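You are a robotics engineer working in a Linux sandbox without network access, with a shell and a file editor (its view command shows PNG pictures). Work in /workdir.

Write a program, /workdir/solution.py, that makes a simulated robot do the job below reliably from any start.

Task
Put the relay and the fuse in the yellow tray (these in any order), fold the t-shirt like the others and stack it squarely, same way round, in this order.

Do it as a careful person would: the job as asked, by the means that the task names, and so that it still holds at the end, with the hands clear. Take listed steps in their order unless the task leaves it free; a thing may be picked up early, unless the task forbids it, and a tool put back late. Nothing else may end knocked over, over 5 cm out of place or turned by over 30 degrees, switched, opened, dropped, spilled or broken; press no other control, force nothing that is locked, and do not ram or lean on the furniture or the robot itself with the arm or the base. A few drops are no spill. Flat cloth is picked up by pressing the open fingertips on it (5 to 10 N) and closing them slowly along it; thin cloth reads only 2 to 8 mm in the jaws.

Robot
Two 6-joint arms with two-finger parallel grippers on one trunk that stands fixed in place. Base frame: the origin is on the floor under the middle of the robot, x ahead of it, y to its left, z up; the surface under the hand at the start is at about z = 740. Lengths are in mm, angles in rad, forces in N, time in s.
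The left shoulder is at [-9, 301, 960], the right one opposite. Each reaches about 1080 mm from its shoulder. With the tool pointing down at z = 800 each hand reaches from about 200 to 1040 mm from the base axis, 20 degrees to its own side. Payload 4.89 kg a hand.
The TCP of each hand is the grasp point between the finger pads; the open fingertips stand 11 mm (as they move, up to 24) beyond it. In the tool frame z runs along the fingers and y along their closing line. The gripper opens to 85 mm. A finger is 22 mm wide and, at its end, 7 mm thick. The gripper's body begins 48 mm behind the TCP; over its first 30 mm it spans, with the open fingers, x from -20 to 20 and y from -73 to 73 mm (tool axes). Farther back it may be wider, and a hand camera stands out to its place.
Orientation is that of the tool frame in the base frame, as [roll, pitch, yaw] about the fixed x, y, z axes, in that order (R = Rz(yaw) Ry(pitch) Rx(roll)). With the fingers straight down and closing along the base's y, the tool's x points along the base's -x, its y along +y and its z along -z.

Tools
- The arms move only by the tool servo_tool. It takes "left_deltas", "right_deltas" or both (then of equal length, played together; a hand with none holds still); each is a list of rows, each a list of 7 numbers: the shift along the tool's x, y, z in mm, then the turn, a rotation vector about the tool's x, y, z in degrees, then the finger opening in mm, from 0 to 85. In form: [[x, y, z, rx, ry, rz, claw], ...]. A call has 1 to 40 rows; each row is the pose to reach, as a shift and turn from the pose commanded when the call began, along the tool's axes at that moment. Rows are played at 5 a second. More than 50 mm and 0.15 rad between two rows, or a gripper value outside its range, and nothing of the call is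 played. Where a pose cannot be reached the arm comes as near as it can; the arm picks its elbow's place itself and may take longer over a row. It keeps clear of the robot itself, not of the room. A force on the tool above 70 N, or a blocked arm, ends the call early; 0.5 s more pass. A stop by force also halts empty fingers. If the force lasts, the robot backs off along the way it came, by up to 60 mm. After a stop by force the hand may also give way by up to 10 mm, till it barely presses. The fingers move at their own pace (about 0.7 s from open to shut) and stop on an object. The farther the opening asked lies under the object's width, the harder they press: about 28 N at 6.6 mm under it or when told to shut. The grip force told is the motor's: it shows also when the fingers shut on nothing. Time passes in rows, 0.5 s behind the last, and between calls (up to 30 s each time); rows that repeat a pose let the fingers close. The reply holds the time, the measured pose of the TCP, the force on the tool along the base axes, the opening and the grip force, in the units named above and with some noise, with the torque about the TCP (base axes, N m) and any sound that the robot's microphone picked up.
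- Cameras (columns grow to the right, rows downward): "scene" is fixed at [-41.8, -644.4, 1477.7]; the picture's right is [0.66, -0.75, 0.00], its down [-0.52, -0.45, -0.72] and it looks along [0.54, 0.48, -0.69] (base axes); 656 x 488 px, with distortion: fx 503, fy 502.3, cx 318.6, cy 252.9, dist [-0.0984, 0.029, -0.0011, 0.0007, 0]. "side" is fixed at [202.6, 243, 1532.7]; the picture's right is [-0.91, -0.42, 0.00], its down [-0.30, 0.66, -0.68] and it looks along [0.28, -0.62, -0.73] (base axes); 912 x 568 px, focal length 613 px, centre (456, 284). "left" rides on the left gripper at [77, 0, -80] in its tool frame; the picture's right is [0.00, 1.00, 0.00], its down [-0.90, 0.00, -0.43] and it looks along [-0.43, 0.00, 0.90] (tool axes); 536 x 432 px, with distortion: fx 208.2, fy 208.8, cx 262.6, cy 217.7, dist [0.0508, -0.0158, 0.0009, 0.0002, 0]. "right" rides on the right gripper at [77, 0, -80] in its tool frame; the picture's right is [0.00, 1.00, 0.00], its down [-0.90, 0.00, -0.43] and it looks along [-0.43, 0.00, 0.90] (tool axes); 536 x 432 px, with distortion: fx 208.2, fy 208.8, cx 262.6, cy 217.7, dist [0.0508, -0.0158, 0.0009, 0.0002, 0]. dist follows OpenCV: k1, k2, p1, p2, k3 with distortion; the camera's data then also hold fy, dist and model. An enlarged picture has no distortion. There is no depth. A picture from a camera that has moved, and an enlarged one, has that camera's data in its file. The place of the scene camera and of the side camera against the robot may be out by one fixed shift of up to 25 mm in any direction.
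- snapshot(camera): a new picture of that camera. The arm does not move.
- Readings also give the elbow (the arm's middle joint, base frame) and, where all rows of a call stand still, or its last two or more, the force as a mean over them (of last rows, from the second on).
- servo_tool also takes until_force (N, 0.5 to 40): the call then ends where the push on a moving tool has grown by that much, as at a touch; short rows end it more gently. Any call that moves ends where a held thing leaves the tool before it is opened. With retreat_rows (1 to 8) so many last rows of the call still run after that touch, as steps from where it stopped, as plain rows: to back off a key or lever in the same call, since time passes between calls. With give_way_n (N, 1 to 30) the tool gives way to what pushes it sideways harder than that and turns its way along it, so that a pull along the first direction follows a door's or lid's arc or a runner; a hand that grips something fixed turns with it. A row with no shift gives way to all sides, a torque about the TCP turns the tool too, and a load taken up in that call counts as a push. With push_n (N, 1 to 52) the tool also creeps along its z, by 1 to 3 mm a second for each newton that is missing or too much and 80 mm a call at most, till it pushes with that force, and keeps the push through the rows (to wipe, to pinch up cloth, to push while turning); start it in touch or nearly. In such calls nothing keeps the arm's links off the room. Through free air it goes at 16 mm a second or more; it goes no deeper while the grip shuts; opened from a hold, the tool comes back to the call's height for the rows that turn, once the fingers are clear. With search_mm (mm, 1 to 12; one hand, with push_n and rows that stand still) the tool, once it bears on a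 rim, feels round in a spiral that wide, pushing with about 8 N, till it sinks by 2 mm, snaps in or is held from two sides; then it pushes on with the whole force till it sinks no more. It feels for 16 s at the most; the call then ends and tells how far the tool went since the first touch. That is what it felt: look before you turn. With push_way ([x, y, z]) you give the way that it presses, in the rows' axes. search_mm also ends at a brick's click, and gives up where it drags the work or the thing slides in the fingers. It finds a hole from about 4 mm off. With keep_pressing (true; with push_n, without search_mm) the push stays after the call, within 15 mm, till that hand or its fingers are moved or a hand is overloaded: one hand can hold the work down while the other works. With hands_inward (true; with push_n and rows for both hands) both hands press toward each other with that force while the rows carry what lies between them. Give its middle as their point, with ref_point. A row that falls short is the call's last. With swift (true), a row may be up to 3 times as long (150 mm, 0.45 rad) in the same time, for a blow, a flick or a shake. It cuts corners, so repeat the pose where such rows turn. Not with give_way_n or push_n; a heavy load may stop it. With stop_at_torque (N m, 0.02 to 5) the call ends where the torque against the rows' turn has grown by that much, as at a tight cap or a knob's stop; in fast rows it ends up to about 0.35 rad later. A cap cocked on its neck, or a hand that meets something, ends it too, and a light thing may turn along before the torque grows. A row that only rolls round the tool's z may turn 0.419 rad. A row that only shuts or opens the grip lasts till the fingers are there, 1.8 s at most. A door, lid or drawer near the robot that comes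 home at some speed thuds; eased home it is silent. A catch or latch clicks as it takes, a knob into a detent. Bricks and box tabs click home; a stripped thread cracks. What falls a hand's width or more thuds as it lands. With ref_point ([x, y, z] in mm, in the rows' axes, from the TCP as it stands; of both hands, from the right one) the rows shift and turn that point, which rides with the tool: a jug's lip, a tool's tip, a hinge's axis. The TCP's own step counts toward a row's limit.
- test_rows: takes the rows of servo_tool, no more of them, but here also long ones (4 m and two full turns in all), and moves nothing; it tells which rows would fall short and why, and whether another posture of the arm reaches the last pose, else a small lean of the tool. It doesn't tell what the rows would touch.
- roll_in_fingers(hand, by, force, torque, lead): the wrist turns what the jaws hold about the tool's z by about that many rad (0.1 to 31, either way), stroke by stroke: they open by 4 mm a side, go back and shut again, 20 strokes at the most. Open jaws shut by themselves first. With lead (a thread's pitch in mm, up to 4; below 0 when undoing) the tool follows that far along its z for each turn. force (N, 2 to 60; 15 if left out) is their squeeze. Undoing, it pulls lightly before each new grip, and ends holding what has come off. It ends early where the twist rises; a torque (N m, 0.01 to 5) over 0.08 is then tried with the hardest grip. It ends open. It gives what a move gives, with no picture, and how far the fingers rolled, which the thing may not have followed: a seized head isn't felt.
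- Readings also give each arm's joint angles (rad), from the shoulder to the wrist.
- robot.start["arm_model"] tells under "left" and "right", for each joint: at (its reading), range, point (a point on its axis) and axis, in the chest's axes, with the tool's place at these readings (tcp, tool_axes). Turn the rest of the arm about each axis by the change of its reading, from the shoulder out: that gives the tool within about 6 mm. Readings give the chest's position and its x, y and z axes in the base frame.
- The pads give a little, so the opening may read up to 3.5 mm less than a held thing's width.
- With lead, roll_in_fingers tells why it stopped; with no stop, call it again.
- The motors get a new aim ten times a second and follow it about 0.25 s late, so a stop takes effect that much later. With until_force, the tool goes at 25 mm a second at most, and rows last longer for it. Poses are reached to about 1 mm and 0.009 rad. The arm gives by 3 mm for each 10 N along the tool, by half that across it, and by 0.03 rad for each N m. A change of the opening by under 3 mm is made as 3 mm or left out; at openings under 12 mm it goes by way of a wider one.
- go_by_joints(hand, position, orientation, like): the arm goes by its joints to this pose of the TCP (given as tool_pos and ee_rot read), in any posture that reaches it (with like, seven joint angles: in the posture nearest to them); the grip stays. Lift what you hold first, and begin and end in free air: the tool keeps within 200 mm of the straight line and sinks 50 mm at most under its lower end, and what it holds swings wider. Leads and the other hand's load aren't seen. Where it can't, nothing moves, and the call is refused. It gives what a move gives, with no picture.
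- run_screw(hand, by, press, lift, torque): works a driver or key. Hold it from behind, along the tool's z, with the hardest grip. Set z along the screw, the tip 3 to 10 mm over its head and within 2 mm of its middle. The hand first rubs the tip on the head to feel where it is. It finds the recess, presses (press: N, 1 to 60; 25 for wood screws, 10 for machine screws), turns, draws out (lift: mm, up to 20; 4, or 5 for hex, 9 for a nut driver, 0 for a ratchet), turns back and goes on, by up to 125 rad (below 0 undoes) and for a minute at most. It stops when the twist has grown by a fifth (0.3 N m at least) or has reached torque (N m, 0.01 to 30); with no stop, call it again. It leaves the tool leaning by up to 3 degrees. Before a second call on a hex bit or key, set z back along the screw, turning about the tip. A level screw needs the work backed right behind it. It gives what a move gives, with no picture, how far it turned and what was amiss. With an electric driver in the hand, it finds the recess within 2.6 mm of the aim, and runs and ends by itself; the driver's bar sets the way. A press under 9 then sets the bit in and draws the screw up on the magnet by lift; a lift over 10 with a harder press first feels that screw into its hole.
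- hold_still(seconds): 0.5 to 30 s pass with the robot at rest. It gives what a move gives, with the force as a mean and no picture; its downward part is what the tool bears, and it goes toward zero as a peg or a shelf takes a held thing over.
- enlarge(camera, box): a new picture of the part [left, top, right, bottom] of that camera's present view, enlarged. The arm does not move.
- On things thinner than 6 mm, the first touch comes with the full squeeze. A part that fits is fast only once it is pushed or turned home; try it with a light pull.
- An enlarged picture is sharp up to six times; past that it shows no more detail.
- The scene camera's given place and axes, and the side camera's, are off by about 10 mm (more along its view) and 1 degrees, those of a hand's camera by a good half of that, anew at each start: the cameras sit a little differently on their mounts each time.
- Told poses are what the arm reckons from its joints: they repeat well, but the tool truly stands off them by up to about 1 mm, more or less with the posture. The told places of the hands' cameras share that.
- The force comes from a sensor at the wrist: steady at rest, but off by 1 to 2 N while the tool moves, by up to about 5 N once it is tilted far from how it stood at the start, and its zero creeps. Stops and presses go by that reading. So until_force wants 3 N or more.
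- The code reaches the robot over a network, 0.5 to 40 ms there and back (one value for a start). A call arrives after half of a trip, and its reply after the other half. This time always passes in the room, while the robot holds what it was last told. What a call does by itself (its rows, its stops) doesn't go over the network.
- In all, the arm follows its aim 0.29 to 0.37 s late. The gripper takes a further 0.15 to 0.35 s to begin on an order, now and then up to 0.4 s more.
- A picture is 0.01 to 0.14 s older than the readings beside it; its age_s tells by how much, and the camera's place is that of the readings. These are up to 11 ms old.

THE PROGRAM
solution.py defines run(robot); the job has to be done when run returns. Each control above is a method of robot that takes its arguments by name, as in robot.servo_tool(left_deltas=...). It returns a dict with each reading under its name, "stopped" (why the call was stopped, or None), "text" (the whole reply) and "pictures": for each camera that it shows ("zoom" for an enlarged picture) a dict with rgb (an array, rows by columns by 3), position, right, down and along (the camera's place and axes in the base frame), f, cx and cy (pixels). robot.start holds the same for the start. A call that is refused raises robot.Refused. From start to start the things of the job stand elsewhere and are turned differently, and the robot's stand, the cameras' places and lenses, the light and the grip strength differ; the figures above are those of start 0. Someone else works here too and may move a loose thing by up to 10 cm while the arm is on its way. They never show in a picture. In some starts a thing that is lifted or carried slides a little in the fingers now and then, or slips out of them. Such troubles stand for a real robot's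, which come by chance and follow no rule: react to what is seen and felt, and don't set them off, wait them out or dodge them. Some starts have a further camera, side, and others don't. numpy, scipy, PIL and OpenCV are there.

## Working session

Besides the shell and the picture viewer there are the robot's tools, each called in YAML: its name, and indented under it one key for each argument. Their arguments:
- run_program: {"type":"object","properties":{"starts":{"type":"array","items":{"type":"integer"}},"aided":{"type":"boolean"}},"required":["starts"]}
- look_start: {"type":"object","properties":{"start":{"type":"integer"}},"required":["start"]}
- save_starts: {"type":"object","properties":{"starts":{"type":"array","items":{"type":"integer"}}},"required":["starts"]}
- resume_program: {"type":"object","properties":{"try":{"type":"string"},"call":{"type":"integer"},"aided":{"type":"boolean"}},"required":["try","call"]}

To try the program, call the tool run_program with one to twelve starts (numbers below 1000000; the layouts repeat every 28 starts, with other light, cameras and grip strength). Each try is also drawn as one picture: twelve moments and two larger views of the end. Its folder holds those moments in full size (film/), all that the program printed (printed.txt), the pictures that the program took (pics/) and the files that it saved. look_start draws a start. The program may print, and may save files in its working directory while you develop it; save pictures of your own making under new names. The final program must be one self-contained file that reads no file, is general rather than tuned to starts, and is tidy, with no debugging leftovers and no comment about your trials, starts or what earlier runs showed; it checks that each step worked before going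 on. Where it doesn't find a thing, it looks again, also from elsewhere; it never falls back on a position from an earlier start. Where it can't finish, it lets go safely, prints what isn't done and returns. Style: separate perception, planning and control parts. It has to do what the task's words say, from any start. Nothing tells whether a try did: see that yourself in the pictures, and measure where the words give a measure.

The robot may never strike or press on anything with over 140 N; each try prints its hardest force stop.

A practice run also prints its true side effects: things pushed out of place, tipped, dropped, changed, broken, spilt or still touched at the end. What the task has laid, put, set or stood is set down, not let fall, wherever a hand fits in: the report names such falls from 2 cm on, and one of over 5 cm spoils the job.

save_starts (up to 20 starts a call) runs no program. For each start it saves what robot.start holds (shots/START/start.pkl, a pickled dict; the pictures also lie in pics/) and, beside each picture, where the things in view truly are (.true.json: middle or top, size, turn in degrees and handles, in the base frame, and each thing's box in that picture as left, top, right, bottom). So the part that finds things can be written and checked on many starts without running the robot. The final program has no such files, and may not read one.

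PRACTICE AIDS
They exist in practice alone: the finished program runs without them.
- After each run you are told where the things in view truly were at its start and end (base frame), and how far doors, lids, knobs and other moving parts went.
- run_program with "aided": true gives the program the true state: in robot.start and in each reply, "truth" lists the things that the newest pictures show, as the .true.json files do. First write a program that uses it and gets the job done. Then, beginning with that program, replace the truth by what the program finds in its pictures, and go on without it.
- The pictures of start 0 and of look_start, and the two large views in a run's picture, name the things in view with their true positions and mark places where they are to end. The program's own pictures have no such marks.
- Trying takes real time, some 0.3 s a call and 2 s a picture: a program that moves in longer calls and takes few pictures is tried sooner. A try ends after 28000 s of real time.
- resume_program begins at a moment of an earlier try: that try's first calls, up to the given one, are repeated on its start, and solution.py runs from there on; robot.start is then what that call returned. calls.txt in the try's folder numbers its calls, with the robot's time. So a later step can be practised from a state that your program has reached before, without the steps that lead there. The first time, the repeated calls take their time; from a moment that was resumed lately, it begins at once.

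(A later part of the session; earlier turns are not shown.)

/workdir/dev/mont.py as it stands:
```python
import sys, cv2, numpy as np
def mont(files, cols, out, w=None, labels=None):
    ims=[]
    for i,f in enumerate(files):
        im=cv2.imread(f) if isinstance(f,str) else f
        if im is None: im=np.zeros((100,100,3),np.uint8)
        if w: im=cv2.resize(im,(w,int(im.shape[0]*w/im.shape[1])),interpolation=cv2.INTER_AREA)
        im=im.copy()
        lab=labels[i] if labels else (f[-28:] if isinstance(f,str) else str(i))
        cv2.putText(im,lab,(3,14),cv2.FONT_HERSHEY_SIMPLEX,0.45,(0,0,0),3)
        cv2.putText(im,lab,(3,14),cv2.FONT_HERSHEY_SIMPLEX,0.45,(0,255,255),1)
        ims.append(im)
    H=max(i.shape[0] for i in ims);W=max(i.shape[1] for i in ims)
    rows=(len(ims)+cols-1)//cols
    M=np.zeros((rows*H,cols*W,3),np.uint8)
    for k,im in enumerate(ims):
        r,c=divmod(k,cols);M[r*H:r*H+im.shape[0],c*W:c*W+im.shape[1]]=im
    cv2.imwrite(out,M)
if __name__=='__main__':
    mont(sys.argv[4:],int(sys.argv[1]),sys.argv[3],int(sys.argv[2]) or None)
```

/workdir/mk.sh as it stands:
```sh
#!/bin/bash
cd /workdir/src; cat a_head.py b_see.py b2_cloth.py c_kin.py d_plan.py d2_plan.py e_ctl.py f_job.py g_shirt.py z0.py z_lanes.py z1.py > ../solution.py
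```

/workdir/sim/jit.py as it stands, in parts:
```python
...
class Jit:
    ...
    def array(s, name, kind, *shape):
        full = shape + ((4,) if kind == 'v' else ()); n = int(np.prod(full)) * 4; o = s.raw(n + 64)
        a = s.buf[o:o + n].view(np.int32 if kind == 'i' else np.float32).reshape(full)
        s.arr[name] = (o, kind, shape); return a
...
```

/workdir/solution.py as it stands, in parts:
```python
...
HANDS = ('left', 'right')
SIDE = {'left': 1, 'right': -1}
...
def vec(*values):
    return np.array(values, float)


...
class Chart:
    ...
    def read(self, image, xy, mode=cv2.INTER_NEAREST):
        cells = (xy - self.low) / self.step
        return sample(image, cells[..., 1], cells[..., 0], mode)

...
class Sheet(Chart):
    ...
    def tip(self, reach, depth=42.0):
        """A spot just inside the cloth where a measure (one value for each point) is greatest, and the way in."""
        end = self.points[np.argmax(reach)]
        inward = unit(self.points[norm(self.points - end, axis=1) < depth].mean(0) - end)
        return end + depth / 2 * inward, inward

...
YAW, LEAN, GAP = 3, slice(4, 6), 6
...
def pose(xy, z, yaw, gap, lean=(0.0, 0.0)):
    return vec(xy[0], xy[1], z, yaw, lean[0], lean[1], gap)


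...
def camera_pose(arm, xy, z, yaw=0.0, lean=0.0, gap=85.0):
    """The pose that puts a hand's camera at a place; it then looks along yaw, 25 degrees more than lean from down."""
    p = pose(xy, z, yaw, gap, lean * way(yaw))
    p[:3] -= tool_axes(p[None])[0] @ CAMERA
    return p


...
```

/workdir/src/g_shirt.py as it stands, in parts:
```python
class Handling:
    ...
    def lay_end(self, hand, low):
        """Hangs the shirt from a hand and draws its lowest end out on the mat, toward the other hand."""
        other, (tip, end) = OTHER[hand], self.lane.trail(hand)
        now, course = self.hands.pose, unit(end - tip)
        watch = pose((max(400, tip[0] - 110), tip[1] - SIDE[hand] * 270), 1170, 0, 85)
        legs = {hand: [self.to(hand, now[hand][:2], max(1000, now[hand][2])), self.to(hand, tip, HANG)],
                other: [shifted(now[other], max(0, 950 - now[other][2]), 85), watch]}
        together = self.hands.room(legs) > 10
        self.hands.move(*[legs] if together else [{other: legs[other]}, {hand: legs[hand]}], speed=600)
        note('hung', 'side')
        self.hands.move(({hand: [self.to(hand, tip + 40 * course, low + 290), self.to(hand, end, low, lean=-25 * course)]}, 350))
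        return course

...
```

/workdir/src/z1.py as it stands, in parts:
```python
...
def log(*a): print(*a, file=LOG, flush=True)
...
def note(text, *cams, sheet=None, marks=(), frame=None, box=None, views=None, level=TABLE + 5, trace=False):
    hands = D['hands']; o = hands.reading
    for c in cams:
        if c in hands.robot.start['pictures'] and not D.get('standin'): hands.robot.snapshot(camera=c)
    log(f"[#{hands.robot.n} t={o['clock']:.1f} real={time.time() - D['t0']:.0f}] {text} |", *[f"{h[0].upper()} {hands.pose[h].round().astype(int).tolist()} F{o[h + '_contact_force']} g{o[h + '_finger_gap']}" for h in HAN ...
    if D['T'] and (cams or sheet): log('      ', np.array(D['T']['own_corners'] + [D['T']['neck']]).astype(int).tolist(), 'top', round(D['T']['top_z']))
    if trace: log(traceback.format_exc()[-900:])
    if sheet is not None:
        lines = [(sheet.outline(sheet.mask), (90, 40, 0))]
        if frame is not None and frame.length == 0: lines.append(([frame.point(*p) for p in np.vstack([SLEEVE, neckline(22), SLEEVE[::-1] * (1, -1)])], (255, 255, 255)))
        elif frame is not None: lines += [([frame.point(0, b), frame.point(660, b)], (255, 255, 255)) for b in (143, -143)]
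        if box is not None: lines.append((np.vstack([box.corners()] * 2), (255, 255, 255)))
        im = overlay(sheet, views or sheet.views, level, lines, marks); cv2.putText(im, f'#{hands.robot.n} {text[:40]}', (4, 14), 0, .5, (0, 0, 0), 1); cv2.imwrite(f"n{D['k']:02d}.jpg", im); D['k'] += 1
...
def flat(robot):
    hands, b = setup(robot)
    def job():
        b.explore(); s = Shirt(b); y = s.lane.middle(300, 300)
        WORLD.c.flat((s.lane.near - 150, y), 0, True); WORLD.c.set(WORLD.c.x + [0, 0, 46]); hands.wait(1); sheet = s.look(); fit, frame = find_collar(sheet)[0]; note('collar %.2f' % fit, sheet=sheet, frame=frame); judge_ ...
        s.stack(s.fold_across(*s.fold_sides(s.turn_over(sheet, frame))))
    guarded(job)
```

View /tmp/s/22/film0.jpg

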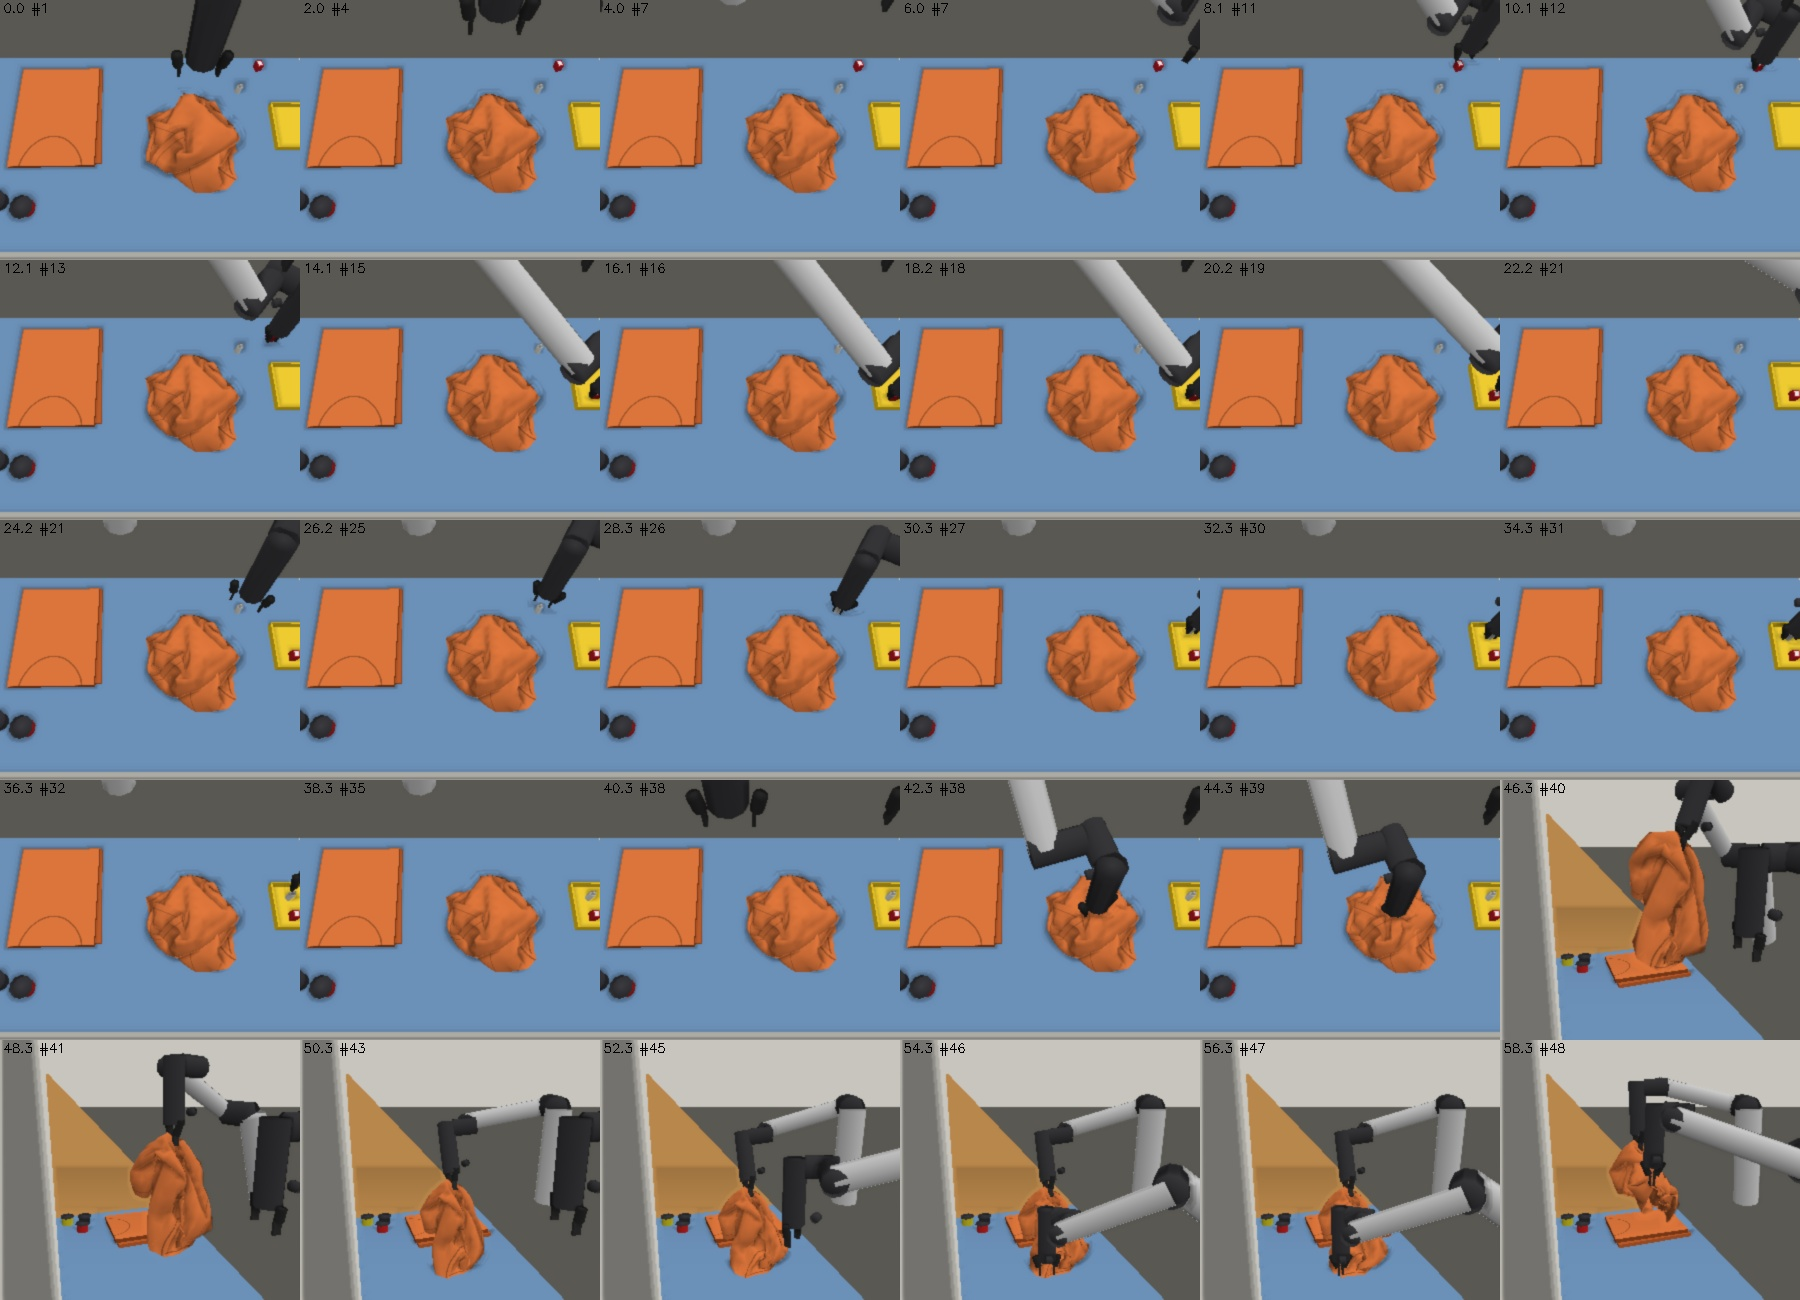

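```bash
cd /workdir; python3 dev/mont.py 4 460 view/a.jpg /tmp/s/22/n0[0-7].jpg /tmp/s/18/n0[0-7].jpg
```

```text
(no output)
```

View /workdir/view/a.jpg

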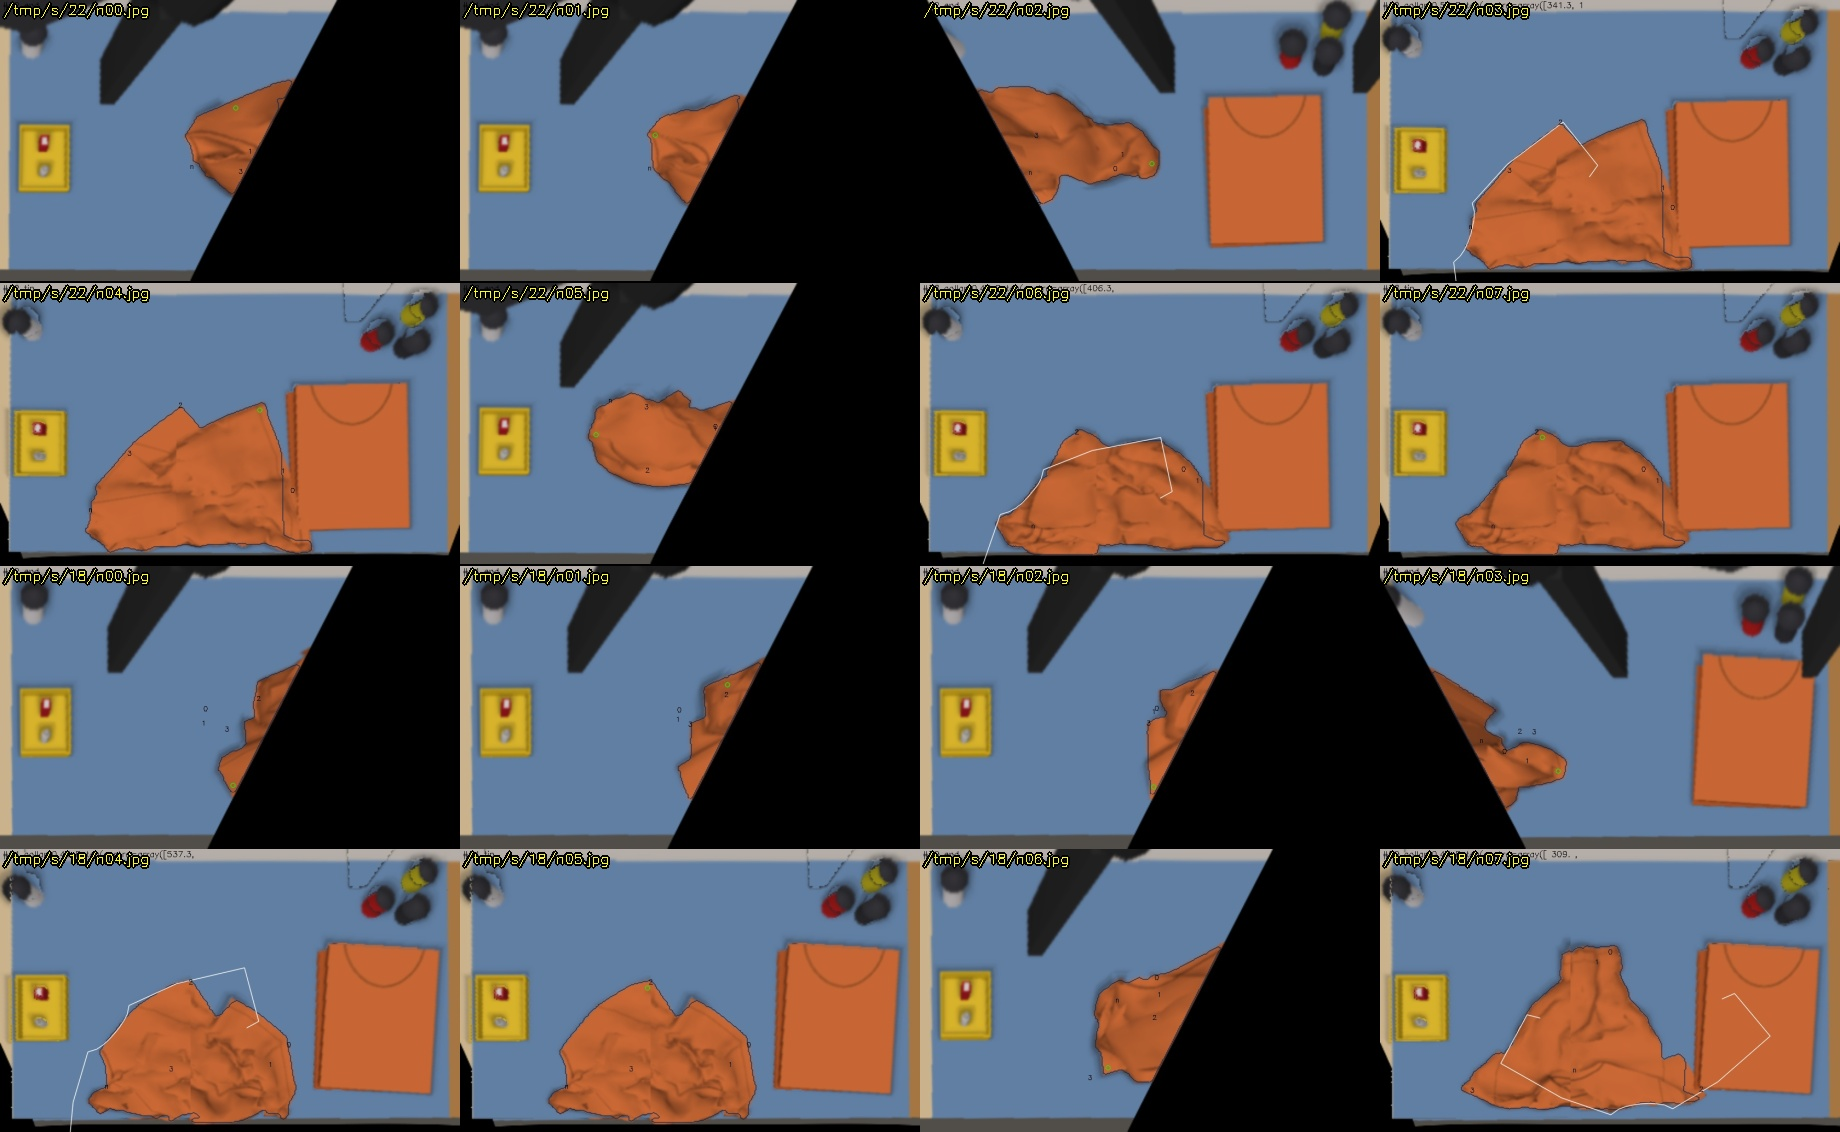

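```bash
cd /workdir; python3 - <<'EOF'
p='/workdir/src/g_shirt.py'; s=open(p).read()
s=s.replace("watch = pose((max(400, tip[0] - 110), tip[1] - SIDE[hand] * 270), 1170, 0, 85)","watch = camera_pose(self.arms[other], vec(max(420, tip[0] - 50), tip[1] - SIDE[hand] * 350), 1230, 75.0 * SIDE[hand], 20)")
open(p,'w').write(s)
p='/workdir/src/z1.py'; s=open(p).read()
s=s.replace("WORLD.c.flat((s.lane.near - 150, y), 0, True); WORLD.c.set(WORLD.c.x + [0, 0, 46])","WORLD.c.flat((s.lane.near - 130, y), 0, True); WORLD.c.set(WORLD.c.x + [0, 0, 46])")
s=s.replace("""{text} |", *[f"{h[0].upper()} {hands.pose[h].round().astype(int).tolist()} F{o[h + '_contact_force']} g{o[h + '_finger_gap']}" for h in HANDS])""","""{text} |".replace('np.float64', '').replace('array', ''), *[f"{h[0].upper()} {' '.join('%.0f' % x for x in hands.pose[h][:6])} F{','.join('%.0f' % x for x in o[h + '_contact_force'])} g{o[h + '_finger_gap']}" for h in HANDS if hands.pose[h][GAP] < 80])""")
s=s.replace("log('      ', np.array(D['T']['own_corners'] + [D['T']['neck']]).astype(int).tolist(), 'top', round(D['T']['top_z']))","log('      ~', *[','.join('%.0f' % x for x in c) for c in D['T']['own_corners'] + [D['T']['neck']]], 'top', round(D['T']['top_z']))")
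open(p,'w').write(s)
EOF
./mk.sh; time python3 sim/run.py solution.py 22,16 aided=1 Lg=20 film=2 init=flat; grep -v '~' /tmp/s/22/log.txt | cut -c1-220 | head -70;  python3 dev/mont.py 5 380 view/a.jpg /tmp/s/22/n*.jpg /tmp/s/16/n*.jpg
```

```text
22: {ok: False, edges: [216.0, -211.0, 546.0, -493.0], top: 49, fill: 0.12, front: True, neck: [398.0, 463.0], tray: [False, False], t: 139, awake: 133, clear: 43} real 60 [(3.4, cloth on tray), (6.4, cloth on tray), (9.5, cloth on tray), (12.5, cloth on tray), (14.1, cloth on wall), (87.5, DROP 18)] 
16: {ok: False, edges: [123.0, 99.0, 590.0, -553.0], top: 45, fill: 0.0, front: False, neck: [-252.0, 526.0], tray: [False, False], t: 127, awake: 125, clear: 61} real 57 [(3.6, cloth on tray), (6.6, cloth on tray), (9.6, cloth on tray), (12.6, cloth on tray), (52.8, TENSION 20), (52.8, TENSION 21)] 
layout 22 {}
[#10 t=6.6 real=4] collar 0.80 |
   face True 0.0831 [753.3191484371589, -121.36135640549175, 179.53529977023044]
[#10 t=6.6 real=4] shoulders |
[#12 t=10.1 real=5] down | L 704 29 763 -0 0 -0 F0,0,5 g42.0 R 701 -271 763 -0 0 -0 F-0,0,4 g42.0
[#13 t=12.4 real=6] shut | L 703 8 767 -0 0 -0 F-0,-1,3 g8.0 R 701 -250 767 -0 0 -0 F-1,0,3 g8.0
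[#15 t=16.4 real=7] by the shoulders 875 231 609 | L 875 51 1414 0 58 -16 F-0,0,-1 g8.0 R 875 -203 1414 0 50 5 F-0,-0,-0 g8.0
[#16 t=20.1 real=9] draped | L 231 51 775 0 0 0 F0,0,0 g8.0 R 231 -203 775 0 -20 -8 F0,0,0 g8.0
[#20 t=23.8 real=11] hem 464 |
[#22 t=27.2 real=12] down | L 716 131 764 -91 -0 -0 F0,0,4 g36.0
[#23 t=29.6 real=13] shut | L 698 132 767 -91 -0 -0 F-0,0,3 g8.0
[#24 t=31.5 real=14] carried | L 695 -26 780 -91 0 -0 F-0,0,0 g8.0
[#27 t=36.5 real=17] down | L 695 -26 865 -91 0 -0 F0,-0,0 g32.0 R 761 -303 764 89 0 0 F-0,-0,4 g36.0
[#28 t=38.8 real=18] shut | L 695 -26 865 -91 0 -0 F-0,-0,0 g32.0 R 743 -302 767 89 0 0 F0,0,3 g10.0
[#29 t=40.7 real=19] carried | L 695 -26 865 -91 0 -0 F0,0,-0 g32.0 R 746 -145 780 89 0 0 F0,-1,1 g10.0
[#36 t=48.5 real=22] down | R 775 -86 759 -1 0 -0 F0,0,15 g45.0
[#37 t=50.8 real=24] shut | R 776 -64 764 -1 0 -0 F-0,-1,12 g14.0
[#42 t=56.3 real=26] bulge 283 -196 |
[#45 t=60.4 real=27] down | R 515 -264 761 89 0 0 F-0,0,14 g36.0
[#46 t=62.8 real=28] shut | R 497 -264 764 89 0 0 F1,-0,13 g16.0
[#47 t=64.3 real=28] carried | R 498 -176 780 89 0 0 F-0,-1,1 g16.0
[#51 t=68.1 real=30] bulge 262 176 |
[#54 t=72.2 real=32] down | R 499 80 761 89 0 0 F-0,0,14 g36.0
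[#55 t=74.5 real=33] shut | R 481 81 764 89 0 0 F1,0,14 g16.0
[#56 t=75.9 real=33] carried | R 480 33 780 89 0 0 F0,0,1 g16.0
[#60 t=79.7 real=35] bulge 152 165 |
[#63 t=83.8 real=37] down | R 390 71 761 89 0 0 F-0,0,15 g36.0
[#64 t=86.1 real=38] shut | R 372 71 764 89 0 0 F0,0,10 g21.0
[#65 t=87.2 real=38] carried | R 371 38 780 89 0 0 F0,0,-0 g21.0
[#69 t=91.1 real=40] bulge 343 168 |
[#72 t=95.2 real=41] down | L 580 71 761 -91 -0 -0 F-0,1,14 g36.0
[#73 t=97.5 real=42] shut | L 562 72 764 -91 -0 -0 F0,-0,13 g8.0
[#74 t=98.6 real=42] carried | L 562 35 780 -91 0 -0 F0,1,-0 g8.0
[#78 t=102.5 real=44] bulge 380 165 |
[#81 t=106.6 real=46] down | L 618 67 761 -91 -0 -0 F0,-0,14 g36.0
[#82 t=108.9 real=47] shut | L 600 67 764 -91 -0 -0 F0,-0,11 g20.0
[#83 t=110.0 real=47] carried | L 599 35 780 -91 0 -0 F-0,0,-0 g20.0
[#87 t=113.8 real=49] bulge 421 167 |
[#90 t=117.9 real=51] down | L 658 68 761 -91 -0 -0 F0,-0,14 g36.0
[#91 t=120.3 real=51] shut | L 640 69 764 -91 -0 -0 F0,0,12 g8.0
[#92 t=121.4 real=52] carried | L 640 34 780 -91 0 -0 F0,1,0 g8.0
[#96 t=125.2 real=54] collar end 28 601 |
[#99 t=129.1 real=55] down | L 280 44 763 -1 0 -0 F-0,-0,8 g36.0 R 282 -200 765 -1 -16 0 F-0,-0,8 g36.0
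[#100 t=131.4 real=56] shut | L 280 26 766 -1 0 -0 F0,0,7 g4.0 R 283 -182 768 -1 -16 0 F-0,-0,6 g8.0
[#100 t=131.4 real=56] cross [[54.0, 60.0], [66.0, 260.0], [286.0, 356.0], [458.0, 212.0], [595.0, 62.0], [630.0, 28.0]] | L 280 26 766 -1 0 -0 F0,0,7 g4.0 R 283 -182 768 -1 -16 0 F-0,-0,6 g8.0
[#101 t=133.7 real=57] lifted | L 303 26 1024 -1 0 0 F-0,-0,-0 g4.0 R 300 -182 1024 -1 0 0 F0,0,-0 g8.0
[#102 t=137.7 real=59] folded | L 867 16 792 -1 0 0 F-2,-0,0 g4.0 R 863 -192 792 -1 0 0 F0,1,-0 g8.0
   short 103 left hand out of reach: too far
Traceback (most recent call last):
  File "/tmp/prog5915.py", line 1487, in guarded
    try: f()
  File "/tmp/prog5915.py", line 1503, in job
    s.stack(s.fold_across(*s.fold_sides(s.turn_over(sheet, frame))))
  File "/tmp/prog5915.py", line 1367, in fold_across
    self.let_go(HANDS, 34, 15 * ahead)
  File "/tmp/prog5915.py", line 1101, in let_go
    self.hands.run({h: [shifted(p, 0.2 * k, gap) for k in (1, 2, 3)]
  File "/tmp/prog5915.py", line 776, in run
    raise Trouble('a move was cut short: %s' % why)
<run_path>.Trouble: a move was cut short: out of reach

real	1m0.491s
user	1m56.130s
sys	0m0.488s
```

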